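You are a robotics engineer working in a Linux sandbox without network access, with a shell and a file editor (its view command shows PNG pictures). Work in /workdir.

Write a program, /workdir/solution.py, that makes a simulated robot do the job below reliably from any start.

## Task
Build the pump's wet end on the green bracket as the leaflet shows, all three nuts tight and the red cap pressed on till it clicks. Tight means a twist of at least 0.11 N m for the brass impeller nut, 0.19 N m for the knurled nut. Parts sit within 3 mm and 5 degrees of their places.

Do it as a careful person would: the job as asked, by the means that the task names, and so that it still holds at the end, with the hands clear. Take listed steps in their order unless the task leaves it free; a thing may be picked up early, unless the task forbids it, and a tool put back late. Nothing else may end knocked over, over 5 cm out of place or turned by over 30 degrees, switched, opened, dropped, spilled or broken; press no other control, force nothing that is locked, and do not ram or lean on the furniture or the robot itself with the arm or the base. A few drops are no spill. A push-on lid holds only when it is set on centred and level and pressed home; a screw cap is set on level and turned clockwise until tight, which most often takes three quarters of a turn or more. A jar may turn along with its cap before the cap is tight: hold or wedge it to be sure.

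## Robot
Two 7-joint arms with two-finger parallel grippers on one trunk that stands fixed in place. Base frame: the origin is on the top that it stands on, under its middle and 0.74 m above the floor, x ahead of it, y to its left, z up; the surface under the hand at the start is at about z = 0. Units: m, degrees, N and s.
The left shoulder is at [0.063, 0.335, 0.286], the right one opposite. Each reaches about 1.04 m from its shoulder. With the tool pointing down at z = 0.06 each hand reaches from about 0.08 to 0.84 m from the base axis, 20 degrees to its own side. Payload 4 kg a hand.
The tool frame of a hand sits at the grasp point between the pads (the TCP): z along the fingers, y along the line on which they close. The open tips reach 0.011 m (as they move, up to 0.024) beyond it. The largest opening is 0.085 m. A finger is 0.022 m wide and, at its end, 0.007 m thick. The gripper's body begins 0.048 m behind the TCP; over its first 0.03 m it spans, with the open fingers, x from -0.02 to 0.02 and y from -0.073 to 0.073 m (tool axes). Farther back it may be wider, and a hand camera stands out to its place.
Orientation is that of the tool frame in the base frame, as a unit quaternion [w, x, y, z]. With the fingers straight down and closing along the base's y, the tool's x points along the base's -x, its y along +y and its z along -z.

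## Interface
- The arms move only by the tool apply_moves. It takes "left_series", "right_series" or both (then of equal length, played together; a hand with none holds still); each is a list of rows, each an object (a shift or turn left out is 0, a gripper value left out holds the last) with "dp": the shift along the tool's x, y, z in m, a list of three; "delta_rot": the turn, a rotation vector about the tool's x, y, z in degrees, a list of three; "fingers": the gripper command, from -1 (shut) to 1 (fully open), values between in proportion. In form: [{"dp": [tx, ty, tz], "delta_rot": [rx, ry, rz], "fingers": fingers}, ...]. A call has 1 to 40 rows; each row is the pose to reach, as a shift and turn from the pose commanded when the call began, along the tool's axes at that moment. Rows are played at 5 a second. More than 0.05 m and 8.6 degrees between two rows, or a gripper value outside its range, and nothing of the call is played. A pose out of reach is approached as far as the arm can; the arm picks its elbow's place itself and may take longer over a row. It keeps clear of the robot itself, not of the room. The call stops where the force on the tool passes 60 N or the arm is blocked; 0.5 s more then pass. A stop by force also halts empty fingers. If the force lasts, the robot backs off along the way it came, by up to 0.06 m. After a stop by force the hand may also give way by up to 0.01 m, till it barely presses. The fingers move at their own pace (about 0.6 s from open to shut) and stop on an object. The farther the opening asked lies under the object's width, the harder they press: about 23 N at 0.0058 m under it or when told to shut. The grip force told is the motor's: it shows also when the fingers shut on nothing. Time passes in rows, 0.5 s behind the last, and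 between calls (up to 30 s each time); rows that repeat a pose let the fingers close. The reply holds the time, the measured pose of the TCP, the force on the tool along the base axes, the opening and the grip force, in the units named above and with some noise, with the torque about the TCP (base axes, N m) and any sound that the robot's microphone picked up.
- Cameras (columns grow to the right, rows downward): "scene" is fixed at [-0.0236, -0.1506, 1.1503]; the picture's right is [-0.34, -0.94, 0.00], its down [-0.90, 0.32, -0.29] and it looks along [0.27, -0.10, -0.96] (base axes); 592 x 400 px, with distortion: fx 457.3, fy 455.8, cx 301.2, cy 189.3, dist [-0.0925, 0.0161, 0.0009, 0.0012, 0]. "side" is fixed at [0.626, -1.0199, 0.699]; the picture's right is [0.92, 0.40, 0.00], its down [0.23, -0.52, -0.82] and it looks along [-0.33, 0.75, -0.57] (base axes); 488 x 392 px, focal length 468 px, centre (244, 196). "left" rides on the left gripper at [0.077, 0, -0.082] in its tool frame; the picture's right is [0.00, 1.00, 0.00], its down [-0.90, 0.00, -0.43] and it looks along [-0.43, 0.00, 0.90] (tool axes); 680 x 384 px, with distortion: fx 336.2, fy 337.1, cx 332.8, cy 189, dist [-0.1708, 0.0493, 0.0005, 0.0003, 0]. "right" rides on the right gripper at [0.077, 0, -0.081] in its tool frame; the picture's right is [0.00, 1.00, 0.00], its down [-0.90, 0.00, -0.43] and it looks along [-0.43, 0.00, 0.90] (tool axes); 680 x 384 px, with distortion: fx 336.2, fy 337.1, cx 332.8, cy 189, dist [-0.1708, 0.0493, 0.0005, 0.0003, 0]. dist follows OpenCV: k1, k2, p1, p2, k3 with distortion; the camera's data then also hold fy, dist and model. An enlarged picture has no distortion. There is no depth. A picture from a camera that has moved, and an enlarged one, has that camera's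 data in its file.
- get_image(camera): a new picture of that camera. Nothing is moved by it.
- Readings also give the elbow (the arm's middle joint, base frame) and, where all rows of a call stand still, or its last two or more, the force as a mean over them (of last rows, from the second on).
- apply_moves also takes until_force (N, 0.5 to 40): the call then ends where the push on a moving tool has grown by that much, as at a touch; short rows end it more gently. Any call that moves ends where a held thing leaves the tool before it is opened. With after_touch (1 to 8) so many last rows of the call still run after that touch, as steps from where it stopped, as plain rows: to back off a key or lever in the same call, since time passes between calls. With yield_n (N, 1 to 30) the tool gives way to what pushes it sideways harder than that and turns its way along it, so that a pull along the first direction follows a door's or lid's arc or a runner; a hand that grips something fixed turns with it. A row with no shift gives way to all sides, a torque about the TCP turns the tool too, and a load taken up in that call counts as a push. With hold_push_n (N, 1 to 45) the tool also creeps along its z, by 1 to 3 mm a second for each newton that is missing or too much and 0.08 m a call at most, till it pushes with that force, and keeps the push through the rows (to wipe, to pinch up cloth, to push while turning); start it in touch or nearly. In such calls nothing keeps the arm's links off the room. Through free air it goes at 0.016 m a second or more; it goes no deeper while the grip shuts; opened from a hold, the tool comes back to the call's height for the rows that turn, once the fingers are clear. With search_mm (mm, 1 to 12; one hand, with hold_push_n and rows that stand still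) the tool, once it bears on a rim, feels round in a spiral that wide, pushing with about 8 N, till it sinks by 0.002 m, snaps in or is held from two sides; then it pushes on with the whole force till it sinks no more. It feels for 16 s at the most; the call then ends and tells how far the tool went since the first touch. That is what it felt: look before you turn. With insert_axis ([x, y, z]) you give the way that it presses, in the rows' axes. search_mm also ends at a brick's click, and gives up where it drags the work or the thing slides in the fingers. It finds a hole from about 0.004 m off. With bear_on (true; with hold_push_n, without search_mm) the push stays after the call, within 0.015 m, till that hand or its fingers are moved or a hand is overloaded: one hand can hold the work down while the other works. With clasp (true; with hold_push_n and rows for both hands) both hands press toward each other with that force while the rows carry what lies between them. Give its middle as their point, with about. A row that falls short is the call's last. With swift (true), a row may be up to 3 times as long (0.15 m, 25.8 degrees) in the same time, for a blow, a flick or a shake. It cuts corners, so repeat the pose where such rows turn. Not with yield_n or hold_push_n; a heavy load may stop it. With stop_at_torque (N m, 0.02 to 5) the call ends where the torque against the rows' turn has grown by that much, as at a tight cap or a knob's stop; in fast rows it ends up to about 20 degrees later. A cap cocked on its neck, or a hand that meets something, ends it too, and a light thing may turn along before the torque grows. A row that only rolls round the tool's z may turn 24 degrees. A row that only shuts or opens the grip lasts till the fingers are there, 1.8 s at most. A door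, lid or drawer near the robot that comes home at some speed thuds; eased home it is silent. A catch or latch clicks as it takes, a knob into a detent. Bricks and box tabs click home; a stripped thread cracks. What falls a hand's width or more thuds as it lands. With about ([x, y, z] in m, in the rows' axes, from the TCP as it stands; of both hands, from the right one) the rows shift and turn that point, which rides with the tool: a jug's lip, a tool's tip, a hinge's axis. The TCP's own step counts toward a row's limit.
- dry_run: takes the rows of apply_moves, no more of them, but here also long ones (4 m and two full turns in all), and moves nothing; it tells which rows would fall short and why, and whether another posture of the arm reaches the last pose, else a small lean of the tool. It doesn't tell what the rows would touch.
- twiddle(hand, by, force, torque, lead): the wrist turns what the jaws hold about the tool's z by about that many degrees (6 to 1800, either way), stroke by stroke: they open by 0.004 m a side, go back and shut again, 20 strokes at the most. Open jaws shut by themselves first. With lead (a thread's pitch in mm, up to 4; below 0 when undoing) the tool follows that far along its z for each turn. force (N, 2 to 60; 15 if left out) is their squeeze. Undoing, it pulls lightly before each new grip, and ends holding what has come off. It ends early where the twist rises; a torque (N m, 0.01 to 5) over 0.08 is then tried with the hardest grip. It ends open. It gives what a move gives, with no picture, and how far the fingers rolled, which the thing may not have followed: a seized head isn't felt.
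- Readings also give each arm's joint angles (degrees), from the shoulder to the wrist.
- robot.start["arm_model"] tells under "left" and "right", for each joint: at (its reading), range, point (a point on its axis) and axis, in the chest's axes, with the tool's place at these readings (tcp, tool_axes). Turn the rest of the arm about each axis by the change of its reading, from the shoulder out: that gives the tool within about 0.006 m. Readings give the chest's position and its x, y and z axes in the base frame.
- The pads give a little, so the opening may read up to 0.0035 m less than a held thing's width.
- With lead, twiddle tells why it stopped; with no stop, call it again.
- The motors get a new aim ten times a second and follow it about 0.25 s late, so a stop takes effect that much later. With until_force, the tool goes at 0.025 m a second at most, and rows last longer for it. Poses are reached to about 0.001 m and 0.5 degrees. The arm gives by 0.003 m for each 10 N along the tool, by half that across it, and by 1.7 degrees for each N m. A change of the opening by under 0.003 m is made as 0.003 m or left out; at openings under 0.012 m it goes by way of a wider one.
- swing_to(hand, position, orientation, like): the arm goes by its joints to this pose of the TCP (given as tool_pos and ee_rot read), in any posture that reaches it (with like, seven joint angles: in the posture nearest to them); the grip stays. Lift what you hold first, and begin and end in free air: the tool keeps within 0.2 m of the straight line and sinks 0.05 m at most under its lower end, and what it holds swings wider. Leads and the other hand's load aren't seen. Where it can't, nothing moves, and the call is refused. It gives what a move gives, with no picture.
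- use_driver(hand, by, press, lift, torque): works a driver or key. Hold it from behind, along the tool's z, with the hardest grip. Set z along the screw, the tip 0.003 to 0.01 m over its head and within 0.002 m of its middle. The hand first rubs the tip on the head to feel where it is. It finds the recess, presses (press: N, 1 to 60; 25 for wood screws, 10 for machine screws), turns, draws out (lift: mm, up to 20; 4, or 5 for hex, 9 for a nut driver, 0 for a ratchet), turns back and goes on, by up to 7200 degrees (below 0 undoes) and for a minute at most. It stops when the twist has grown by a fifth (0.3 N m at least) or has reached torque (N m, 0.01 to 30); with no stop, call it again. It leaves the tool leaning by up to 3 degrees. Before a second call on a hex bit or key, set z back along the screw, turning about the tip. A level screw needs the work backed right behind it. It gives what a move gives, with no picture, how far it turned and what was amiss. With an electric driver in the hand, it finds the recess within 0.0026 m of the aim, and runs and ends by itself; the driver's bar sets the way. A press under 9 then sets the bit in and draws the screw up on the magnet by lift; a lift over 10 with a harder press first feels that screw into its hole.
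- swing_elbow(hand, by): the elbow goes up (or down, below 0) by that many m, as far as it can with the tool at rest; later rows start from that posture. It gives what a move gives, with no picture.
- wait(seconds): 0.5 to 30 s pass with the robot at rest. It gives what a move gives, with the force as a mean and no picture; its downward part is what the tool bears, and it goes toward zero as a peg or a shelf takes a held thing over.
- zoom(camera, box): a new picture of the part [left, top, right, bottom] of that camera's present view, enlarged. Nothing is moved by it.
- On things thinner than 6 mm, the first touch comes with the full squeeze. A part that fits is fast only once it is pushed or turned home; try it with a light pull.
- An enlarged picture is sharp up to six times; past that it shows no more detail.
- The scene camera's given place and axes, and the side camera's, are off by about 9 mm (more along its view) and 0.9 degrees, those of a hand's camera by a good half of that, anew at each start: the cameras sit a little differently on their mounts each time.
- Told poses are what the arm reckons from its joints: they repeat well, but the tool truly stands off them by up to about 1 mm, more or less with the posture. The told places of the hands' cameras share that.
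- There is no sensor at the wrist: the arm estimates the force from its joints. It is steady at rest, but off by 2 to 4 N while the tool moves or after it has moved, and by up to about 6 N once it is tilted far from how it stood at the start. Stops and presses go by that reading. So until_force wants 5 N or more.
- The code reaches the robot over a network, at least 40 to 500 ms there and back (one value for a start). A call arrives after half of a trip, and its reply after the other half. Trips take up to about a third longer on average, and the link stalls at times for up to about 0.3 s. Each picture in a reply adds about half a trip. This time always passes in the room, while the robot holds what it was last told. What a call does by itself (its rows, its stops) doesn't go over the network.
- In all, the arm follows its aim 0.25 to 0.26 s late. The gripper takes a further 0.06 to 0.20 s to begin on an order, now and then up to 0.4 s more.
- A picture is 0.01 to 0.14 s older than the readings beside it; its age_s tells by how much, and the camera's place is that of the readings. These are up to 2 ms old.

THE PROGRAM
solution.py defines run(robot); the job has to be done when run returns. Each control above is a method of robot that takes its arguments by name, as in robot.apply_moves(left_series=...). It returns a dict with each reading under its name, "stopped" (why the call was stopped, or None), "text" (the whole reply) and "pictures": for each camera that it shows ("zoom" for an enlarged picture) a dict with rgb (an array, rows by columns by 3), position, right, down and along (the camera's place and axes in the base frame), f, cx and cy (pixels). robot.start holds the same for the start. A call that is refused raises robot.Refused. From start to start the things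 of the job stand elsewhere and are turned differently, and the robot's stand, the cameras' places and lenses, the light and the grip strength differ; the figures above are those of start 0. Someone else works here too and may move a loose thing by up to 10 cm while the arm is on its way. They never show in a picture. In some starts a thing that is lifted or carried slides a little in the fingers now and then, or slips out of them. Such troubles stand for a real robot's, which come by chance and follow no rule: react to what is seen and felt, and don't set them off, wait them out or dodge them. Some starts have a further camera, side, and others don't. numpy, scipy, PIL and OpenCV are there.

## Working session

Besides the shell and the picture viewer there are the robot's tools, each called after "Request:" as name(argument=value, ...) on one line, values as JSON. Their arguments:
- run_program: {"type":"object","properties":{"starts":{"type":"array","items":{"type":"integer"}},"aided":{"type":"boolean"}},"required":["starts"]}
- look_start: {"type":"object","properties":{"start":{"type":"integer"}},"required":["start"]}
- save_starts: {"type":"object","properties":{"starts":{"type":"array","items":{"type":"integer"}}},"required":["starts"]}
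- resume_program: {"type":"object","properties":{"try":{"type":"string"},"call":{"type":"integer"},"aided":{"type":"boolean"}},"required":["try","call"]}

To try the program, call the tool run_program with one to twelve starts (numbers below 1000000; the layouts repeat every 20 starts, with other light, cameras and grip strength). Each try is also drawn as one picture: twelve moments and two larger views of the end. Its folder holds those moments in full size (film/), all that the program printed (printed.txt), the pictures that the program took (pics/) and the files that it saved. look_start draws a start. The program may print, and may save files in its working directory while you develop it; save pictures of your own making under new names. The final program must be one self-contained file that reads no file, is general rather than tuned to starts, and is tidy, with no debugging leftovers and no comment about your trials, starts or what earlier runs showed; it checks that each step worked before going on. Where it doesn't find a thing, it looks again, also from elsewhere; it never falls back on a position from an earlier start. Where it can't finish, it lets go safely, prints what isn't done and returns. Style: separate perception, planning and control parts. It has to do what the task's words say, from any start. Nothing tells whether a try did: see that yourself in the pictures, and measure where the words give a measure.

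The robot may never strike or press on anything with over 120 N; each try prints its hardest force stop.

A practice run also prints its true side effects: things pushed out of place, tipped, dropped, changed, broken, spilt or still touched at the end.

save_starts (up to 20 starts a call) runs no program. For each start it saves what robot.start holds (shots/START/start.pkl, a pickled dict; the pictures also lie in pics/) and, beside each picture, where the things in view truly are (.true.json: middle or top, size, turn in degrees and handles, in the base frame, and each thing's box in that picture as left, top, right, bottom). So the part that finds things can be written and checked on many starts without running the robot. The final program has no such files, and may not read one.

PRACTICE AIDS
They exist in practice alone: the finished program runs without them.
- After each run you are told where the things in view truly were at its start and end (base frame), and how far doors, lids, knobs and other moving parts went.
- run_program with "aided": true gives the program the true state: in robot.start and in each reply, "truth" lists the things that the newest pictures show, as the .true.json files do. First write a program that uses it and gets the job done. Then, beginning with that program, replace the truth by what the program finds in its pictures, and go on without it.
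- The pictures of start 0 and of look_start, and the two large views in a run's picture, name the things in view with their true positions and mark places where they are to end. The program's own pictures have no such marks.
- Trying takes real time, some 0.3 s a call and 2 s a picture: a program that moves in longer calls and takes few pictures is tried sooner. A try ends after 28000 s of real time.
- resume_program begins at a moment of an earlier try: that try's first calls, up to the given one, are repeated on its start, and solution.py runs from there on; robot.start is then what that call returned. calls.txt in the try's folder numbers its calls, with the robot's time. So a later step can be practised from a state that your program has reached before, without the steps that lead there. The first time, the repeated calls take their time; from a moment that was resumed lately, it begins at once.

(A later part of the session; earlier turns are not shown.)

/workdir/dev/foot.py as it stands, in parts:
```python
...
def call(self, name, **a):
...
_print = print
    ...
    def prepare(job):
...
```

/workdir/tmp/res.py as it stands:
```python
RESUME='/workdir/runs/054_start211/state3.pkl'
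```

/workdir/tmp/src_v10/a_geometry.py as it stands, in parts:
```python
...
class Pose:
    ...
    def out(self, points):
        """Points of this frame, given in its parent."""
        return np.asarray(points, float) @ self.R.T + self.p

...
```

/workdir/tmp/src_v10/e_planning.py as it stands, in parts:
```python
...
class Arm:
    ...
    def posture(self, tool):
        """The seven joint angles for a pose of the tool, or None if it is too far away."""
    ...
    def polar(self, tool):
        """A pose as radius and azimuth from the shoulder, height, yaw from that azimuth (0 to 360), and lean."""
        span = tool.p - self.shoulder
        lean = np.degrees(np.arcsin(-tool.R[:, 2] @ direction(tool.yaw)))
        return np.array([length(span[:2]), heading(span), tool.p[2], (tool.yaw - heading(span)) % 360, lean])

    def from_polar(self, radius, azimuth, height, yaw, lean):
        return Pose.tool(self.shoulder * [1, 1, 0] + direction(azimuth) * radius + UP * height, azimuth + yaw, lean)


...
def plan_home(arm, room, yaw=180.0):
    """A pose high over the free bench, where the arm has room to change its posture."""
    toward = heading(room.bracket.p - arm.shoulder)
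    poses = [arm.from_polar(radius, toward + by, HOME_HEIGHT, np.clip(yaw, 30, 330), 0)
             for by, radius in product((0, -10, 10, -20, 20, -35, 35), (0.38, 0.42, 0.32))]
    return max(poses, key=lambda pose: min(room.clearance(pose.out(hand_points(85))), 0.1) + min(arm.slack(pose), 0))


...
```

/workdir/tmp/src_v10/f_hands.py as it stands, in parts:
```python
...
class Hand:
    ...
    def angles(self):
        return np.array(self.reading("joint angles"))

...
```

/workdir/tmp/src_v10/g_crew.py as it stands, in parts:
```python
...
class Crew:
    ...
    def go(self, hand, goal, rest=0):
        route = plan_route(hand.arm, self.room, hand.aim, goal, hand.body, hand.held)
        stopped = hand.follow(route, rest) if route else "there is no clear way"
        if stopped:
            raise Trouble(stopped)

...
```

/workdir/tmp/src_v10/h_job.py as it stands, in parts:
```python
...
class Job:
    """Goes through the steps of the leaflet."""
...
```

```bash
cd /workdir; cat src/d_finding.py; cat src/b_catalogue.py
```

```text
# ======================================================================================
# Perception: finding the bracket, the parts and the furniture
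# ======================================================================================

@dataclass(eq=False)
class Thing:
    kind: Kind
    pose: Pose
    score: float = 1.0
    doubted: bool = False  # whether tries to take it have come to nothing

    @property
    def is_sure(self):
        return self.score >= 0.42 and not self.doubted

    @property
    def is_propped(self):
        """Whether it leans on something."""
        return self.pose.tilt > 7

    @property
    def footing(self):
        """The pose that it would have if it did not lean."""
        if not self.is_propped:
            return self.pose
        ground = max(0.0, self.pose.out(self.kind.hull)[:, 2].min())
        return Pose.upright(self.pose.out(UP * self.kind.height / 2), self.pose.yaw).at_height(ground)

    def rests_like(self, other):
        turned = self.kind.lies and abs(wrap(self.pose.yaw - other.pose.yaw)) > 25
        return self.kind is other.kind and not turned and (self.pose.inverse() @ other.pose).tilt < 7


def has_colour(colours, name):
    """Which of the RGB values pass for the named colour, whatever the light."""
    r, g, b = np.moveaxis(np.asarray(colours, float) + 2, -1, 0)
    high, low = np.maximum(np.maximum(r, g), b), np.minimum(np.minimum(r, g), b)
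    return {"green": lambda: (g > 1.13 * r) & (g > 0.95 * b) & (b > r),
            "red": lambda: (r > 1.35 * g) & (r > 1.35 * b) & (g < 1.3 * b),
            "brass": lambda: (r > 1.35 * b) & (g > 1.2 * b) & (r > 0.98 * g),
            "plain": lambda: high < 1.6 * low}[name]()


def colour_share(view, kind, pose):
    colours = view.colours(pose.out(ring_points(*kind.face)))
    return float(has_colour(colours, kind.colour).mean()) if len(colours) >= 6 else 0.0


class TopView:
    """A picture laid out on a level plane, in which level circles are round and can be searched for."""
    HEIGHT = 16 * MM

    def __init__(self, view, spread=1.15):
        self.view, self.eye = view, view.camera.p
        far = spread * self.eye[2]
        ground = np.r_[self.eye[:2], self.HEIGHT] + shift_grid(far, far / 40)
        ground = ground[view.lens.holds(view.pixels(ground))]
        self.empty = len(ground) < 4
        if self.empty:
            return
        self.step = max(0.7 * MM, 0.9 / view.scale(ground.mean(0)))
        self.origin = ground[:, :2].min(0) - far / 40
        xs, ys = (np.arange(a, b, self.step) for a, b in zip(self.origin, ground[:, :2].max(0) + far / 40))
        pixels = view.pixels(np.stack(np.meshgrid(xs, ys, [self.HEIGHT]), -1)[:, :, 0])
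        shown = cv2.erode(view.shows(pixels).astype(np.uint8), np.ones((3, 3), np.uint8))
        self.field = edge_field(sample(view.tone(0.8), pixels), 3.5) * shown[..., None]

    def ring_scores(self, radius, height):
        """For each cell, how well a circle over it, at that height, is borne out."""
        grow = (self.eye[2] - self.HEIGHT) / (self.eye[2] - height)
        cells = radius * grow / self.step
        y, x = np.mgrid[-int(cells) - 2:int(cells) + 3, -int(cells) - 2:int(cells) + 3]
        band, angle = np.clip(1.2 - np.abs(np.hypot(x, y) - cells), 0, 1), 2 * np.arctan2(y, x)
        scores = sum(cv2.filter2D(self.field[..., i], -1, band * wave / band.sum(), borderType=cv2.BORDER_CONSTANT)
                     for i, wave in enumerate((np.cos(angle), np.sin(angle))))
        shift = (self.eye[:2] - self.origin) / self.step * (1 - grow)
        return cv2.warpAffine(scores, np.c_[np.eye(2) * grow, shift], scores.shape[::-1],
                              flags=cv2.INTER_LINEAR | cv2.WARP_INVERSE_MAP)

    def peaks(self, kind, scores, least, apart):
        """Parts at the cells that score best within so many cells round them, best first."""
        best_around = cv2.dilate(scores, np.ones((int(apart) * 2 + 1,) * 2, np.uint8))
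        rows, columns = np.nonzero((scores > least) & (scores >= best_around))
        things = [Thing(kind, Pose([*(self.origin + self.step * np.array([c, r])), 0]), float(scores[r, c]))
                  for r, c in zip(rows, columns)]
        return sorted(things, key=lambda thing: -thing.score)

    def candidates(self, kind, least, most=5):
        """Where a part of this kind may stand, going by its circles and its colour."""
        if self.empty:
            return []
        scores = np.mean([self.ring_scores(*ring) for ring in kind.rings], axis=0)
        things = self.peaks(kind, scores, least, kind.rings[0][0] / self.step)[:40]
        return [thing for thing in things if colour_share(self.view, kind, thing.pose) > 0.5][:most]

    def lumps(self, kind, most=8):
        """Where a part of this kind may lie in any way, going by edges of all directions that crowd together."""
        if self.empty:
            return []
        size = min(kind.radius, 0.03) / self.step
        field = self.field * np.linalg.norm(self.field, axis=-1, keepdims=True)
        crowd = cv2.GaussianBlur(np.linalg.norm(field, axis=-1), (0, 0), 0.8 * size)
        drift = cv2.GaussianBlur(field, (0, 0), 0.8 * size)
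        return self.peaks(kind, (crowd - 0.8 * np.linalg.norm(drift, axis=-1)) * size / 15, 0.15, size)[:most]


def fit_standing(views, kind, near, span=3 * MM):
    """The part within span of a pose, as the pictures show it. On its side, it points about as the pose does."""
    finest = max(0.4 * MM, 0.7 / views[0].scale(near.p))
    grain, pose = max(finest, span / 12), near
    if kind.lies:
        pose = best_of(views, kind.shape, pose, shift_grid(span, 1.5 * grain), np.arange(-45, 45, 7.5), 1.5 * grain)
        pose = best_of(views, kind.shape, pose, shift_grid(5 * MM, grain / 2), np.arange(-4, 5, 2), grain / 2)
    else:
        pose = best_of(views, kind.shape, pose, shift_grid(span, grain), grain=grain)
        if kind.period:
            turns = np.arange(0, kind.period, min(4.0, kind.period / 6))
            pose = best_of(views, kind.shape, pose, shift_grid(3 * grain, grain), turns, grain)
            pose = best_of(views, kind.shape, pose, shift_grid(2 * grain, finest), np.arange(-7.5, 7.5, 2.5), finest)
    pose = refine(views, kind.shape, pose, [2, 2, 0.7, 0, 0, 4 if kind.period else 0])
    return Thing(kind, pose, match_score(views, kind.shape, pose))


def fit_propped(view, kind, near, span):
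    """The part within span of a pose on the ground, leaning any way on something that it has fallen against."""
    grain, rim, toward_eye = max(1.5 * MM, span / 8), min(kind.radius, 30 * MM), view.camera.p - near.p
    tilts = [turn(hinge) for hinge in shift_grid(40, 8) if 7 < length(hinge) < 42]
    poses = [Pose(near.p + UP * rim * length(R[:2, 2]) - R[:, 2] * [1, 1, 0] * kind.height / 2, R)
             for R in tilts if R[:, 2] @ toward_eye > 0.45 * length(toward_eye)]
    pose = best_among([view], kind.shape, poses or [near], shift_grid(span, grain), 1.5 * grain)
    pose = refine([view], kind.shape, pose, [3, 3, 3, 8, 8, 0], (3, 2, 1.2))
    if kind.period:
        pose = best_of([view], kind.shape, pose, shift_grid(MM, MM), np.arange(0, kind.period, 4.0), MM)
    pose = refine([view], kind.shape, pose, [2, 2, 3, 4, 4, 4 if kind.period else 0])
    return Thing(kind, pose, match_score([view], kind.shape, pose))


LOOK_ALIKES = ((CERAMIC, SPRING, KNURLED_NUT), (CHAMBER, DIFFUSER))


def has_dark_foot(view, kind, pose):
    """Whether a seal in this pose is darker round its foot than round its top or, seen end on, than the bench."""
    eye = pose.into(view.camera.p)
    if length(eye[:2]) > 0.36 * abs(eye[2]):
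        flank = np.array([direction(heading(eye) + by) * kind.radius + UP * z
                          for by in range(-60, 61, 6) for z in metres(1, 2, 3)])
        foot, other, rank = flank, flank + UP * (kind.height - 4 * MM), 85
    else:
        foot, other, rank = ring_points(9.5 * MM, 0), ring_points(1.5 * kind.radius, kind.height), 50
    foot, other = (view.colours(pose.out(points)) for points in (foot, other))
    return bool(foot.size and other.size and np.percentile(foot, rank) < 0.75 * np.percentile(other, rank))


def shows_mark(view, thing):
    """Whether the view shows the part's mark; None if it has none in sight."""
    kind = thing.kind
    if kind is not kind.part and kind.part.dark_foot:
        return has_dark_foot(view, kind.part, thing.pose @ kind.attitude)
    if kind.mark and len(view.edges(kind.mark, thing.pose)[0]) > 0.6 * len(kind.mark.points):
        return match_score([view], kind.mark, thing.pose) > (0.12 if kind.lies else 0.25)
    return None


def is_in_plain_sight(view, thing):
    """Whether most of the edges that face the camera are in sight, enclose its colour and are more than a line."""
    facing, _ = thing.kind.shape.edges_seen_from(thing.pose.into(view.camera.p))
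    points, pixels, normals = view.edges(thing.kind.shape, thing.pose)
    if len(points) <= 0.65 * len(facing):
        return False
    inside = view.colours(thing.pose.out(0.85 * points + 0.15 * points.mean(0)))
    across, along = np.linalg.eigvalsh(normals.T * view.agreement(pixels, normals) @ normals)
    return has_colour(inside, thing.kind.colour).sum() > len(inside) / 2 and across > 0.018 * along


def is_borne_out(view, thing, least_if_faint=0.28):
    """Whether the view shows the part's edges, and its mark if that is in sight."""
    return (thing.is_sure or thing.kind.faint and thing.score > least_if_faint) and shows_mark(view, thing) is not False


def recognise(view, guesses, span, possible):
    """Which of the possible kinds stands where the guesses say: one that they name, one like it, or None."""
    places = {guess.kind.part: guess.footing for guess in guesses[::-1]}
    for guess, family in product(guesses, LOOK_ALIKES):
        if guess.kind.part in family:
            places = {**dict.fromkeys(family, guess.footing), **places}
    kinds = [kind for kind in possible if kind.part in places]
    fits = [fit_standing([view], kind, places[kind.part].nudged([0, 0, 0, 0, 0, by]), span)
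            for kind in kinds for by in (range(0, 360, 90) if kind.lies else (0,))]
    if all(fit.score < 0.7 for fit in fits):
        may_lean = {kind.part for kind in kinds if kind.lies} - set(NUTS)
        leaning = [fit_propped(view, kind, places[kind.part], span)
                   for kind in kinds if kind.part in may_lean and not kind.lies]
        fits += [fit for fit in leaning if fit.is_propped and fit.score > 0.55]

    def merit(fit):
        lies_as_before = fit.kind.lies and fit.rests_like(guesses[0])
        marked = bool(shows_mark(view, fit))
        return fit.score + fit.kind.mark_worth * marked + 0.07 * lies_as_before - 0.15 * fit.is_propped
    plausible = [fit for fit in fits if is_in_plain_sight(view, fit) and is_borne_out(view, fit)]
    return max(plausible, key=merit, default=None)


def make_out(view, known):
    """A faint part right where it is known to stand, though it may hardly show in the hand's shadow; or None."""
    seen = fit_standing([view], known.kind, known.pose)
    return seen if known.kind.faint and known.is_sure and is_borne_out(view, seen, 0.16) else None


def fit_bracket(view, near):
    """The bracket near a place, or None. The brass outlet tells its front from its back."""
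    grain = max(1.5 * MM, 1 / view.scale(near.p))
    pose = best_of([view], BRACKET.shape, near, shift_grid(2 * grain, grain), np.arange(0, 180, 2.0), 2 * grain)
    pose = refine([view], BRACKET.shape, pose, [5, 5, 10, 1, 1, 3], (4, 2, 1))
    on_the_bench = pose.p - (view.camera.p - pose.p) * pose.p[2] / view.camera.p[2]
    pose = Pose.upright(on_the_bench * [1, 1, 0], pose.yaw)
    outlet = box_points((-0.008, -0.056, 0.03), (0.008, -0.044, 0.03), 0.004)
    choices = [pose, pose.nudged([0, 0, 0, 0, 0, 180])]
    brass = [has_colour(view.colours(choice.out(outlet)), "brass").sum() / len(outlet) for choice in choices]
    if max(brass) < 0.25 + min(brass):
        return None
    pose = choices[int(np.argmax(brass))]
    fitted = refine([view], BRACKET.shape, pose, [5, 5, 10, 1, 1, 3], (2, 1))
    return Thing(BRACKET, pose, match_score([view], BRACKET.shape, fitted))


def find_bracket(views):
    """The bracket's pose as the best of these views shows it, or None."""
    found = [fit_bracket(view, near.pose) for view in views for near in TopView(view).candidates(BRACKET, 0.2, 3)]
    found = [thing for thing in found if thing and thing.score > 0.35]
    return max(found, key=lambda thing: thing.score).pose if found else None


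def fit_bracket_closely(view, shape, near, span):
    """The bracket within span of a pose, free to seem tilted and raised, as it does to a camera that sits askew."""
    ray = near.out(UP * 0.03) - view.camera.p
    fits = []
    for depth in (0, 0.012, -0.012, 0.024, -0.024):
        pose = near.shifted(ray / length(ray) * depth)
        pose = best_of([view], shape, pose, shift_grid(span, 2 * MM), np.arange(-4, 5, 2), 2.5 * MM)
        pose = refine([view], shape, pose, [4, 4, 8, 1.5, 1.5, 2], (3, 2, 1.2, 0.6, 0.4))
        fits.append(Thing(BRACKET, pose, match_score([view], shape, pose)))
        if fits[-1].score > 0.68:
            break
    return max(fits, key=lambda fit: fit.score)


def refit_bracket(view, shape, known):
    """The bracket's pose that puts the tip of its shaft where this view has it."""
    pose = refine([view], shape, known, [1, 1, 0.5, 0.2, 0.2, 0.3])
    if match_score([view], shape, pose) < 0.35:
        return known
    return Pose.upright(pose.out(UP * SHAFT_TOP) * [1, 1, 0], pose.yaw)


def fit_held(view, thing):
    """A part in the fingers as the view shows it, given the pose in the tool frame from which it may have slid."""
    kind, before = thing.kind, view.tool @ thing.pose
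    in_place = best_of([view], kind.shape, before, shift_grid(1.6 * MM, 0.4 * MM))
    slides = shift_grid(6 * MM, 0.5 * MM, view.tool.R.T[::2]) + view.tool.R[:, 2] * 3 * MM
    pads = view.tool.out([0, 0, tip_reach(kind.grip_width) - 4 * MM])
    fits = []
    for swing in (None, 0, -5, 5, -11, 11):
        swivel = turn(view.tool.R[:, 1] * (swing or 0))
        swung = Pose(pads + swivel @ (before.p - pads), swivel @ before.R)
        pose = in_place if swing is None else best_of([view], kind.shape, swung, slides)
        pose = refine([view], kind.shape, pose, [2, 2, 1, 2, 2, 3 if kind.period else 0])
        fits.append(Thing(kind, view.tool.inverse() @ pose, match_score([view], kind.shape, pose)))
    return max(fits, key=lambda fit: fit.score + 0.08 * (fit is fits[0]))


def fit_seated(view, kind, seat, others):
    """A part at or above its seat as the view shows it; others are the things round it."""
    shape = kind.shape.among([(other.kind.shape, seat.inverse() @ other.pose) for other in others])
    heights = np.arange(-4, max(20, (SHAFT_TOP - seat.p[2]) / MM), 0.5)[:, None] * MM * UP
    turns = np.arange(0, kind.period, kind.period / 12) if kind in NUTS else (0.0,)
< truncated lines 276-331 >
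...10, 10, 20], x[3:6] / 1.5, [place.p[2] / (0.5 * MM)]])

    answer = least_squares(misses, np.zeros(10))
    return *unpack(answer.x), float(np.sqrt(np.mean(answer.fun ** 2))) * MM


# ======================================================================================
# Catalogue: the parts, the bracket and the gripper
# ======================================================================================

@dataclass(frozen=True, eq=False)
class Kind:
    """A kind of part. Its frame stands under its middle, at its foot."""
    name: str
    shape: Shape
    rings: tuple         # (radius, height) of the circles that give it away from afar
    face: tuple          # (radius, height) of a ring on its top that shows its colour
    colour: str
    radius: float
    height: float
    grip_width: float
    grip_level: float    # how far above its foot the finger tips end
    period: float = 0.0  # the turn after which it fits again; 0 if it is round
    mark: Shape = None   # edges that tell it from what looks like it
    mark_worth: float = 0.25  # how much it adds to the score if the mark shows
    dark_foot: bool = False  # whether it stands on a ring of black rubber
    faint: bool = False  # whether it may hardly stand out from the bench
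    flats: bool = False  # whether it is taken across the flats of a hexagon
    lean: float = 0.0    # how far a hand has to lean to bring it down past the tip of the shaft
    attitude: Pose = Pose()  # the pose of the part itself in this frame
    waist: float = 0.0   # the point of the part's own axis under which this frame stands

    @property
    def part(self):
        """The kind that it is when it stands upright."""
        return self

    @property
    def lies(self):
        """Whether it lies on its side."""
        return 45 < self.attitude.tilt < 170

    @property
    def pillars(self):
        """Its body as upright cylinders: x, y, radius and top."""
        return [(x, y, outer, top) for x, y, _, outer, _, top in self.shape.tubes]

    @property
    def drums(self):
        """For each tube of its body, points round its two ends."""
        return [np.vstack([ring_points(outer, z, 12) for z in ends]) + [x, y, 0]
                for x, y, _, outer, *ends in self.shape.tubes]

    @property
    def hull(self):
        """Points all round its body."""
        return np.vstack(self.drums)


@dataclass(frozen=True, eq=False)
class TippedKind(Kind):
    """A part that has fallen over. Unless it is upside down, its top points along the frame's x."""
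    part: Kind = None


def tipped(kind, tilts, waist, width, edges, mark=None, spin=0.0):
    """The part at rest at each of the tilts, showing these edges. It is taken at a waist of this width (both in mm)."""
    for tilt in tilts:
        R = turn([0, tilt, 0]) @ turn(UP * spin)
        hull = (kind.hull - UP * waist * MM) @ R.T
        raised, radius, height = -hull[:, 2].min(), np.linalg.norm(hull[:, :2], axis=1).max(), np.ptp(hull[:, 2])
        attitude = Pose(UP * raised - R[:, 2] * waist * MM, R)
        shape, its_mark = (part and TippedShape(part.among([(kind.shape, Pose())]), attitude, radius, height)
                           for part in (edges, mark))
        lies = tilt < 180
        mark_worth = 0.06 if lies else kind.mark_worth if kind is DIFFUSER else 0.35
        grip_level = max(1.5 * MM, raised - 9 * MM)
        yield TippedKind(kind.name, shape, (), (), kind.colour, radius, height, width * MM, grip_level,
                         period=360 * lies, mark=its_mark, mark_worth=mark_worth,
                         faint=lies and kind in (CHAMBER, *NUTS), attitude=attitude, waist=waist * MM, part=kind)


def metres(*values):
    return tuple(np.array(values) * MM)


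STUD_TOP = 130 * MM
SHAFT_TOP = 136 * MM
INLET_TOP = 156 * MM


def cover_shape():
    shape = Shape().circle(12.7, 54).circle(17, 53.4).circle(30, 13.5).tube(12.7, 17, 0, 54).tube(12.7, 30, 0, 13.5)
    for sign in (1, -1):
        ear = (52 * sign, 0)
        shape.circle(3.7, 16, ear).arc(11, 15.5, 90 - 90 * sign - 115, 90 - 90 * sign + 115, ear)
        shape.tube(3.7, 11, 6, 15.5, ear).tube(0, 9, 6, 14.5, (37 * sign, 0))
        for y in (9, -9):
            shape.line((30 * sign, y, 14.5), (45 * sign, y, 14.5), 6)
    return shape.flank(17, 20, 50, 6)


def casing_flank(shoulder, top):
    """The wall of a casing and the spigot on it."""
    return Shape().drum(30, 0, shoulder).circle(26, 0).circle(25.3, top).circle(22.6, top)


def brass_nut_shape():
    shape = Shape().hexagon(16, 12).hexagon(16, 0).circle(7.4, 14).tube(0, 8, 0, 12).tube(0, 7.4, 12, 14)
    for i in range(6):
        corner = direction(60 * i) * 16 / np.sqrt(3)
        shape.line(corner, corner + UP * 12, 4)
    return shape


def brass_nut_flank():
    """The nut as it lies on a flat: the edges of its upper half, and its dome."""
    shape = Shape().circle(4, 0).tube(0, 8.6, 0, 12).arc(7, 14.3, 60, 240)
    corners = [direction(angle) * 16 / np.sqrt(3) for angle in (60, 120, 180, 240)]
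    for a, b in zip(corners, corners[1:]):
        shape.line(a, b, 7).line(a + UP * 12, b + UP * 12, 7)
    for corner in corners:
        shape.line(corner, corner + UP * 12, 9)
    for side in (direction(60), direction(240)):
        shape.line(side * 7.6 + UP * 12, side * 7 + UP * 14.3, 3).line(side * 7 + UP * 14.3, side * 3.5 + UP * 16.5, 5)
    return shape.line(direction(60) * 3.5 + UP * 16.5, direction(240) * 3.5 + UP * 16.5, 5)


def knurled_nut_shape():
    """The flat lands of its 24 teeth, on the top face, under the chamfer and at the lower end."""
    shape = Shape().tube(0, 11.6, 5, 17).tube(0, 12.3, 5, 16).tube(0, 7.8, 0, 5)
    for r, z in ((11.6, 17), (12.45, 16), (12.45, 5)):
        for tooth in range(0, 360, 15):
            shape.line(direction(tooth - 3.75) * r + UP * z, direction(tooth + 3.75) * r + UP * z, 2)
    return shape


def knurled_nut_flank():
    """The nut from its side, where the grooves between its teeth show best."""
    shape = Shape().drum(12.3, 5.5, 16.5).drum(7.9, 0, 5).circle(3.3, 0)
    for tooth in range(0, 360, 12):
        shape.line(direction(tooth) * 12.3 + UP * 5, direction(tooth) * 12.3 + UP * 17, 7)
    return shape


def bracket_shape():
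    """The bracket on its plate. Its x axis runs through the studs, and the brass outlet points along its -y."""
    shape = Shape().circle(39.3, 33.8).circle(46.3, 12.4).circle(23, 36).circle(3, 136).circle(4, 134.3)
    shape.tube(0, 39.3, 12, 33.8).tube(0, 46.3, 9, 12.4).tube(0, 5.5, 34, 124).tube(0, 4, 124, 134.3)
    corners = [(89.3, 59.3, 9.4), (-89.3, 59.3, 9.4), (-89.3, -59.3, 9.4), (89.3, -59.3, 9.4)]
    for a, b in zip(corners, corners[1:] + corners[:1]):
        shape.line(a, b, 30)
    for stud in ((52, 0), (-52, 0)):
        shape.flank(3, 45, 126, 16, stud).circle(1.9, 130, stud).tube(0, 3, 30, 129, stud).tube(0, 12, 20, 32, stud)
    return shape.flank(4, 126, 134, 5).tube(0, 13, 10, 34, (0, -48))


BRACKET = Kind("bracket", bracket_shape(), metres((39.3, 33.8), (24, 35)), metres(32, 34), "green", 108 * MM, SHAFT_TOP,
               0, 0, 360)
CERAMIC = Kind("ceramic seal ring",
               Shape().circle(6.5, 8.9).circle(13, 8.7).circle(13, 5).circle(13.1, 0).tube(6.4, 13, 0, 8.9),
               metres((6.5, 8.9), (13, 8.7)), metres(9.8, 9), "plain", 13 * MM, 9 * MM, 26 * MM, 1.5 * MM,
               mark=Shape().circle(6.5, 8.9), dark_foot=True)
SPRING = Kind("spring seal",
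              Shape().circle(6.3, 16.5).circle(12, 16.4).circle(11.9, 0).tube(6.3, 11.9, 0, 16.5),
              metres((6.3, 16.5), (12, 16.4)), metres(9.3, 16.5), "plain", 12 * MM, 16.5 * MM, 24 * MM, 2 * MM,
              mark=Shape().circle(6.3, 16.5), dark_foot=True)
CHAMBER = Kind("seal chamber",
               Shape().circle(22.6, 26.8).circle(30, 23.7).circle(30, 0).circle(26, 24).flank(30, 3, 21, 5)
               .tube(26, 30, 0, 23.7).tube(22.6, 25.5, 17.5, 26.8),
               metres((22.6, 26.8), (30, 23.7)), metres(28, 24), "plain", 30 * MM, 27 * MM, 60 * MM, 7 * MM, lean=20)
IMPELLER = Kind("impeller",
                Shape().circle(9.5, 21.7).circle(21.9, 2).hexagon(10.6, 22).tube(5.3, 9.5, 0, 22).tube(5.3, 21.9, 0, 2),
                metres((9.5, 21.7), (21.9, 2)), metres(7.8, 22), "plain", 22 * MM, 22 * MM, 18 * MM, 11.5 * MM, 60,
                mark=Shape().circle(9.5, 21.7).flank(9.5, 12, 20, 8), flats=True)
DIFFUSER = Kind("diffuser ring",
                Shape().circle(22.6, 24.7).circle(30, 21.9).circle(30, 0).circle(26, 22).circle(11.7, 15.9)
                .flank(30, 3, 19, 5).tube(26, 30, 0, 21.9).tube(22.6, 25.5, 12.5, 24.7),
                metres((30, 21.9), (11.7, 15.9)), metres(28, 22), "plain", 30 * MM, 25 * MM, 60 * MM, 14 * MM,
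                mark=Shape().circle(11.7, 15.9).tube(22.6, 25, 0, 24.7))
BRASS_NUT = Kind("brass nut", brass_nut_shape(),
                 metres((7.4, 14), (8.6, 10)), metres(4.5, 15.5), "brass", 9.2 * MM, 16.5 * MM, 16 * MM, 2 * MM, 60,
                 flats=True)
COVER = Kind("inlet cover", cover_shape(),
             metres((12.7, 54), (30, 13.5)), metres(15, 54), "green", 63 * MM, 54 * MM, 34 * MM, 30 * MM, 180)
KNURLED_NUT = Kind("knurled nut", knurled_nut_shape(),
                   metres((11.8, 16.5), (12.2, 5)), metres(7, 17), "plain", 12.5 * MM, 17 * MM, 24.8 * MM, 4.5 * MM, 15,
                   faint=True)
CAP = Kind("red cap",
           Shape().circle(20.2, 14.3).circle(20.3, 0).flank(20.3, 2, 12, 4).tube(0, 20.2, 0, 14.3),
           metres((20.2, 14.3),), metres(12, 15), "red", 20.5 * MM, 15 * MM, 40.5 * MM, 3 * MM)

PARTS = (CERAMIC, SPRING, CHAMBER, IMPELLER, DIFFUSER, BRASS_NUT, COVER, KNURLED_NUT, CAP)
NUTS = (BRASS_NUT, KNURLED_NUT)
CASINGS = (CHAMBER, DIFFUSER, COVER)  # these are not guided by the shaft, but drop over a low spigot
TIPPED = (*tipped(CERAMIC, (92, 180), 4.5, 26, Shape().drum(13, 0, 8.7).circle(13, 5).circle(6.5, 8.9).circle(6.6, 0)),
          *tipped(SPRING, (90, 180), 8, 24,
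                  Shape().drum(11.9, 0, 16.4).circle(11.9, 4).circle(6.3, 16.5).circle(6.3, 0)),
          *tipped(CHAMBER, (90, 180), 12, 60, casing_flank(23.7, 26.8).circle(22.6, 17.5)),
          *tipped(DIFFUSER, (90,), 11, 60,
                  casing_flank(21.9, 24.7).circle(11.7, 15.9).circle(12.9, 12.5).tube(12, 26, 12.5, 15.9)),
          *tipped(DIFFUSER, (180,), 11, 60,
                  Shape().drum(30, 0, 21.9).circle(26, 0).circle(12.9, 12.5), Shape().circle(12.9, 12.5)),
          *tipped(IMPELLER, (90, 133, 180), 2, 44,
                  Shape().circle(21.9, 0).circle(5.7, 0).circle(9.5, 21.7).flank(9.5, 10, 21, 10)),
          *tipped(BRASS_NUT, (90,), 6, 18, brass_nut_flank(), spin=30),
          *tipped(COVER, (108,), 40, 34, cover_shape().circle(30, 0).circle(25.5, 0), spin=90),
          *tipped(KNURLED_NUT, (90,), 10.5, 24.8, knurled_nut_flank(), Shape().drum(7.9, 0, 5)),
          *tipped(KNURLED_NUT, (180,), 10.5, 24.8,
                  Shape().circle(12, 5).circle(7.8, 0).circle(3.3, 0), Shape().circle(7.8, 0).circle(3.3, 0)),
          *tipped(CAP, (90, 180), 7.5, 40.5, Shape().drum(20.3, 0, 14.5).circle(17.4, 0), Shape().circle(17.4, 0)))


@dataclass(frozen=True, eq=False)
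class Step:
    """A step of the leaflet: a part, and its seat in the bracket's frame."""
    kind: Kind
    seat: Pose
    entry: float = SHAFT_TOP  # the height of the tip that the part goes over
    pitch: float = 0.0        # of a nut's thread, in mm
    torque: float = 0.0       # the twist from which a nut counts as tight, in N m
    lead_in: float = 0.0      # how far at least a nut drops over the tip before its thread takes


def seat_at(x, z, yaw=0.0):
    return Pose.upright([x * MM, 0, z * MM], yaw)


STEPS = (Step(CERAMIC, seat_at(0, 34)),
         Step(SPRING, seat_at(0, 43)),
         Step(CHAMBER, seat_at(0, 34)),
         Step(IMPELLER, seat_at(0, 59.5, 30)),
         Step(DIFFUSER, seat_at(0, 58)),
         Step(IMPELLER, seat_at(0, 81.5, 30)),
         Step(DIFFUSER, seat_at(0, 80)),
         Step(IMPELLER, seat_at(0, 103.5, 30)),
         Step(BRASS_NUT, seat_at(0, 125), pitch=1.25, torque=0.11, lead_in=2.2 * MM),
         Step(COVER, seat_at(0, 102)),
         Step(KNURLED_NUT, seat_at(52, 118), STUD_TOP, pitch=1.0, torque=0.19, lead_in=4.2 * MM),
         Step(KNURLED_NUT, seat_at(-52, 118), STUD_TOP, pitch=1.0, torque=0.19, lead_in=4.2 * MM),
         Step(CAP, seat_at(0, 144), INLET_TOP))
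COVER_NUTS = [step for step in STEPS if step.kind is KNURLED_NUT]

# The leaflet's frame stands under its middle, with x along its foot and y toward its back.
LEAFLET_SIZE = np.array([0.42, 0.193, 0.265])
LEAFLET_FOOT = np.array([0, -LEAFLET_SIZE[1] / 2, 0])
LEAFLET_RISE = np.array([0, 0.153, LEAFLET_SIZE[2]])  # from its foot to its top edge
# The wall rises right behind the leaflet, and cartons may line it on both sides, from this corner on.
CARTON_CORNER = np.array([0.37, -0.09, 0.125])
PLATE_TOP = 10 * MM
PLATE = np.array([[-0.09, -0.06, -PLATE_TOP], [0.09, 0.06, PLATE_TOP]])  # the bracket's, in its frame
PLATE_RIMS = [np.where(np.arange(3) == axis, end, PLATE) for end in PLATE for axis in (0, 1)]

# The robot's own foot, flange and slanting post, as upright cylinders (x, y, radius, top), and the plate over the foot.
ROBOT_STAND = ((0, 0, 0.048, 0.11), (-0.09, 0, 0.04, 0.11),
               *((0.02 - 0.27 * top, 0, 0.028, top) for top in (0.18, 0.28, 0.38, 0.48, 0.6)))
STAND_PLATE = np.array([[-0.09, -0.026, 0.092], [0.075, 0.026, 0.112]])
FINGER_WIDTH = 22 * MM
WIDEST = 85 * MM
PALM_BEHIND_TCP = 48 * MM
HAND_BOXES = (((-0.02, -0.073, -0.078), (0.02, 0.073, -PALM_BEHIND_TCP)),  # the gripper's knuckles
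              ((-0.038, -0.045, -0.15), (0.038, 0.045, -0.078)),           # its body
              ((0.038, -0.03, -0.125), (0.115, 0.03, -0.065)),             # the camera
              ((0.038, -0.055, -0.2), (0.1, 0.055, -0.125)),               # the housing over it
              ((-0.04, -0.04, -0.35), (0.04, 0.04, -0.15)))                # the wrist


def tip_reach(opening):
    """How far the finger tips stand beyond the TCP; they swing back as they open."""
    openings, reaches = metres(0, 12, 26, 42, 60, 72, 85), metres(24.2, 24.2, 23.7, 22.2, 18.9, 15.7, 11.2)
    return float(np.interp(opening, openings, reaches))


def finger_boxes(opening):
    """The pads and their links, as boxes (low corner, high corner) in the tool frame."""
    tip, half, boxes = tip_reach(opening), opening / 2, []
    for x, y0, y1, z0, z1 in ((FINGER_WIDTH / 2, half, half + 8 * MM, tip - 38 * MM, tip),
                              (8 * MM, half + 8 * MM, half + 14 * MM, tip - 38 * MM, tip - 6 * MM),
                              (14 * MM, half, half + 22 * MM, tip - 52 * MM, tip - 32 * MM),
                              (19 * MM, half, max(half + 30 * MM, 62 * MM), -PALM_BEHIND_TCP, tip - 44 * MM)):
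        boxes += [((-x, sign * y0, z0), (x, sign * y1, z1)) for sign in (1, -1)]
    return boxes
```

```bash
cd /workdir; cat dev/ed.py; cat dev/build.sh; ls tmp/*.py | head -80; cat src/a_geometry.py | sed -n 1,120p
```

```text
import glob
def _path(k): return k if '/' in k else glob.glob(f'/workdir/src/{k}_*.py')[0]
def sub(path, old, new, count=1):
    path=_path(path); s=open(path).read()
    assert old in s, (path, old[:70])
    open(path,'w').write(s.replace(old,new,count))
def cut(path, start, end, new):
    path=_path(path); s=open(path).read(); i=s.index(start); j=s.index(end,i) if end else len(s)
    open(path,'w').write(s[:i]+new+s[j:])
#!/bin/bash
# usage: build.sh [dev footer files...]
cd /workdir
python - "$@" <<'P'
import glob,sys
parts=[open(f).read().strip('\n') for f in sorted(glob.glob('src/[a-z]_*.py'))+sys.argv[1:]]
open('solution.py','w').write('\n\n\n'.join(parts)+'\n')
P
python -m py_compile solution.py && wc -l solution.py
tmp/c1.py
tmp/c2.py
tmp/c3.py
tmp/c4.py
tmp/c5.py
tmp/chk.py
tmp/d.py
tmp/drop.py
tmp/drop2.py
tmp/e.py
tmp/e1.py
tmp/e2.py
tmp/e3.py
tmp/e4.py
tmp/e5.py
tmp/e6.py
tmp/e7.py
tmp/e8.py
tmp/e9.py
tmp/exp.py
tmp/exp2.py
tmp/exp3.py
tmp/fmt.py
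tmp/force.py
tmp/k1.py
tmp/k2.py
tmp/k3.py
tmp/k4.py
tmp/k5.py
tmp/n1.py
tmp/n2.py
tmp/o1.py
tmp/o2.py
tmp/o3.py
tmp/o4.py
tmp/o5.py
tmp/o6.py
tmp/p1.py
tmp/p2.py
tmp/p3.py
tmp/p4.py
tmp/p5.py
tmp/p6.py
tmp/p7.py
tmp/p8.py
tmp/p9.py
tmp/probe.py
tmp/res.py
tmp/s1.py
tmp/s2.py
tmp/s3.py
tmp/s4.py
tmp/s5.py
tmp/s6.py
tmp/solution_exp.py
tmp/stop4.py
tmp/stop9.py
tmp/t.py
tmp/t2.py
tmp/t3.py
tmp/t4.py
tmp/t5.py
tmp/t6.py
tmp/t7.py
tmp/truth3.py
tmp/truthall.py
tmp/v.py
tmp/v1.py
tmp/v2.py
tmp/v3.py
tmp/x1.py
"""Builds the pump's wet end on the green bracket, in the order that the leaflet gives.

The file has five parts: geometry, the catalogue of parts, perception, planning and control.
Lengths are in metres and angles in degrees, unless a name or a comment says otherwise.
"""
from contextlib import suppress
from dataclasses import dataclass, replace
from functools import lru_cache, partial
from itertools import chain, combinations, islice, product, takewhile

import cv2
import numpy as np
from scipy.optimize import least_squares
from scipy.spatial.distance import cdist
from scipy.spatial.transform import Rotation

MM = 0.001
UP = np.array([0.0, 0.0, 1.0])
SIDES = ("left", "right")


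# ======================================================================================
# Geometry
# ======================================================================================

def wrap(angle, period=360.0):
    """The equivalent angle that is nearest to zero."""
    return (angle + period / 2) % period - period / 2


def heading(vector):
    return float(np.degrees(np.arctan2(vector[1], vector[0])))


def direction(angle):
    return np.array([np.cos(np.radians(angle)), np.sin(np.radians(angle)), 0.0])


def turn(rotvec):
    """The matrix of a rotation vector in degrees."""
    return cv2.Rodrigues(np.radians(np.asarray(rotvec, float)))[0]


def rotvec_of(matrix):
    return Rotation.from_matrix(matrix).as_rotvec(degrees=True)


def nearest_rotation(matrix):
    u, _, vt = np.linalg.svd(np.asarray(matrix, float))
    return u @ vt


def length(vector):
    return float(np.linalg.norm(vector))


class Pose:
    """A frame: its origin p and its axes, the columns of R."""

    def __init__(self, p=(0.0, 0.0, 0.0), R=np.eye(3)):
        self.p, self.R = np.array(p, float), np.array(R, float)

    @staticmethod
    def upright(p, yaw=0.0):
        return Pose(p, turn(UP * yaw))

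    @staticmethod
    def tool(p, yaw, lean=0.0):
        """A tool that points down, its camera behind it as seen along yaw, leaning about its closing line."""
        return Pose(p, turn(UP * yaw) @ turn([0, 180 + lean, 0]))

    def __matmul__(self, other):
        return Pose(self.p + self.R @ other.p, self.R @ other.R)

    def inverse(self):
        return Pose(-self.R.T @ self.p, self.R.T)

    def out(self, points):
        """Points of this frame, given in its parent."""
        return np.asarray(points, float) @ self.R.T + self.p

    def into(self, points):
        """Points of the parent, given in this frame."""
        return (np.asarray(points, float) - self.p) @ self.R

    def shifted(self, by):
        return Pose(self.p + by, self.R)

    def at_height(self, z):
        return Pose([self.p[0], self.p[1], z], self.R)

    def nudged(self, step):
        """Moved by three shifts (mm) and three turns (degrees) along its own axes."""
        return self @ Pose(np.asarray(step[:3]) * MM, turn(step[3:6]))

    @property
    def yaw(self):
        return heading(self.R[:, 1]) - 90.0

    @property
    def tilt(self):
        return float(np.degrees(np.arccos(np.clip(self.R[2, 2], -1, 1))))


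def box_points(low, high, spacing=np.inf):
    """A grid of points that fills a box; only its corners if no spacing is given."""
    axes = [np.linspace(a, b, max(2, int(np.ceil(abs(b - a) / spacing)) + 1)) for a, b in zip(low, high)]
    return np.stack(np.meshgrid(*axes), -1).reshape(-1, 3)


def box_gaps(points, low, high):
    """About how far each point is outside a box."""
    return np.maximum(low - points, points - high).max(1)


def ring_points(radius, height, count=24):
    return np.array([direction(360 * i / count) * radius + UP * height for i in range(count)])


class Shape:
```

```bash
cd /workdir; cat > tmp/exp.py <<'EOF'
def _exp(job):
    crew = job.crew; hand = crew.hands['left']
    home = plan_home(hand.arm, job.room, hand.arm.polar(hand.aim)[3])
    crew.go(hand, home)
    q0 = hand.angles
    def tr(goal, like):
        x, y, z, w = Rotation.from_matrix(goal.R).as_quat()
        a = dict(like=list(map(float, like))) if like is not None else {}
        try:
            r = crew.link.call("swing_to", hand='left', position=goal.p.tolist(), orientation=[w, x, y, z], **a)
            hand.aim = goal
            return True
        except Trouble as t:
            return False
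    pol = hand.arm.polar(home); out = []
    for d in ([0.04, 0, 0, 0, 0], [0.07, 0, 0, 0, 0], [0.1, 0, 0, 0, 0], [-0.06, 0, 0, 0, 0], [0, 25, 0, 0, 0], [0, -25, 0, 0, 0], [0, 0, 0, 60, 0], [0, 0, 0, -60, 0], [0.1, 25, 0, 0, 0], [0.1, -25, 0, 0, 0], [0.16, 0, 0, 0, 0], [0, 0, 0, 0, 20], [0, 0, 0, 0, -20], [0,0,0,0,0]):
        g = hand.arm.from_polar(*(pol + d))
        ok = tr(g, hand.arm.posture(g)); q = hand.angles.round().astype(int).tolist()
        back = ok and tr(home, q0)
        if ok and not back:
            g2 = hand.arm.from_polar(*(pol + [0.1, 0, 0, 0, 0])); back = tr(g2, q0) and 2; crew.go(hand, home)
        out.append(f"{d} {ok} {q if ok else ''} back {back} {hand.angles.round().astype(int).tolist()}")
    _print('\n'.join(out))
def _run(robot):
    job = Job(robot); job.prepare(); _exp(job)
EOF
dev/build.sh dev/dbg.py tmp/res.py dev/foot.py tmp/exp.py
```

```text
2666 solution.py
```

Request:
resume_program(try="054_start211", call=212)

```text
start 211: the program ran to its end; ended at 425 s after 25 calls; force stops 0; side effects: none; picture: runs/056_start211/film.png
truly, at the start (base frame, m): ceramic seal ring middle [0.077, 0.157, 0.005], turned 49.0 degrees; spring seal middle [0.172, 0.232, 0.008], turned 122.0 degrees; steel seal chamber middle [-0.065, 0.231, 0.014], turned 109.0 degrees; impeller middle [0.341, 0.022, 0.011], turned 159.0 degrees; impeller middle [0.315, 0.108, 0.011], turned -57.0 degrees; impeller middle [0.033, -0.107, 0.011], turned -72.0 degrees; diffuser ring middle [0.176, -0.09, 0.013], turned -151.0 degrees; diffuser ring middle [0.372, -0.386, 0.013], turned -152.0 degrees; inlet cover middle [0.414, -0.144, 0.027], turned -66.0 degrees; brass impeller nut middle [0.085, 0.107, 0.008], turned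 101.0 degrees; knurled nut middle [0.287, -0.252, 0.009], turned -106.0 degrees; knurled nut middle [0.574, -0.069, 0.009], turned 130.0 degrees; red dust cap middle [0.57, -0.318, 0.008], turned 59.0 degrees; leaflet middle [0.462, 0.216, 0.133], turned -47.0 degrees
truly, at the end (base frame, m): ceramic seal ring middle [0.226, 0.014, 0.039], turned -145.0 degrees; spring seal middle [0.226, 0.014, 0.051], turned 36.0 degrees; steel seal chamber middle [0.226, 0.014, 0.048], turned 139.0 degrees; impeller middle [0.341, 0.022, 0.011], turned 159.0 degrees; impeller middle [0.315, 0.108, 0.011], turned -57.0 degrees; impeller middle [0.033, -0.107, 0.011], turned -72.0 degrees; diffuser ring middle [0.176, -0.09, 0.013], turned -151.0 degrees; diffuser ring middle [0.372, -0.386, 0.013], turned -152.0 degrees; inlet cover middle [0.414, -0.144, 0.027], turned -66.0 degrees; brass impeller nut middle [0.085, 0.107, 0.008], turned 101.0 degrees; knurled nut middle [0.287, -0.252, 0.009], turned -106.0 degrees; knurled nut middle [0.574, -0.069, 0.009], turned 130.0 degrees; red dust cap middle [0.57, -0.318, 0.008], turned 59.0 degrees
[0.04, 0, 0, 0, 0] False  back False [-92, -12, -142, 75, -7, 96, 81]
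[0.07, 0, 0, 0, 0] False  back False [-92, -12, -142, 75, -7, 96, 81]
[0.1, 0, 0, 0, 0] True [60, 24, -3, 55, 1, 101, 70] back True [-88, -12, -136, 74, -8, 96, 82]
[-0.06, 0, 0, 0, 0] True [52, 1, -10, 85, 0, 94, 70] back True [-87, -12, -134, 75, -9, 96, 83]
[0, 25, 0, 0, 0] True [34, 9, -3, 76, 1, 95, 70] back True [-88, -12, -136, 75, -8, 96, 82]
[0, -25, 0, 0, 0] False  back False [-88, -12, -136, 75, -8, 96, 82]
[0, 0, 0, 60, 0] False  back False [-88, -12, -136, 75, -8, 96, 82]
[0, 0, 0, -60, 0] False  back False [-88, -12, -136, 75, -8, 96, 82]
[0.1, 25, 0, 0, 0] True [36, 24, -3, 55, 1, 101, 69] back True [-87, -12, -135, 75, -9, 96, 83]
[0.1, -25, 0, 0, 0] False  back False [-87, -12, -135, 75, -9, 96, 83]
[0.16, 0, 0, 0, 0] True [62, 35, -1, 37, 1, 108, 70] back True [-87, -12, -136, 75, -8, 96, 82]
[0, 0, 0, 0, 20] True [42, 6, -4, 83, -20, 90, 86] back True [-87, -12, -135, 75, -9, 96, 82]
[0, 0, 0, 0, -20] False  back False [-87, -12, -135, 75, -9, 96, 82]
[0, 0, 0, 0, 0] False  back False [-87, -12, -135, 75, -9, 96, 82]
real 29 cpu 1
```

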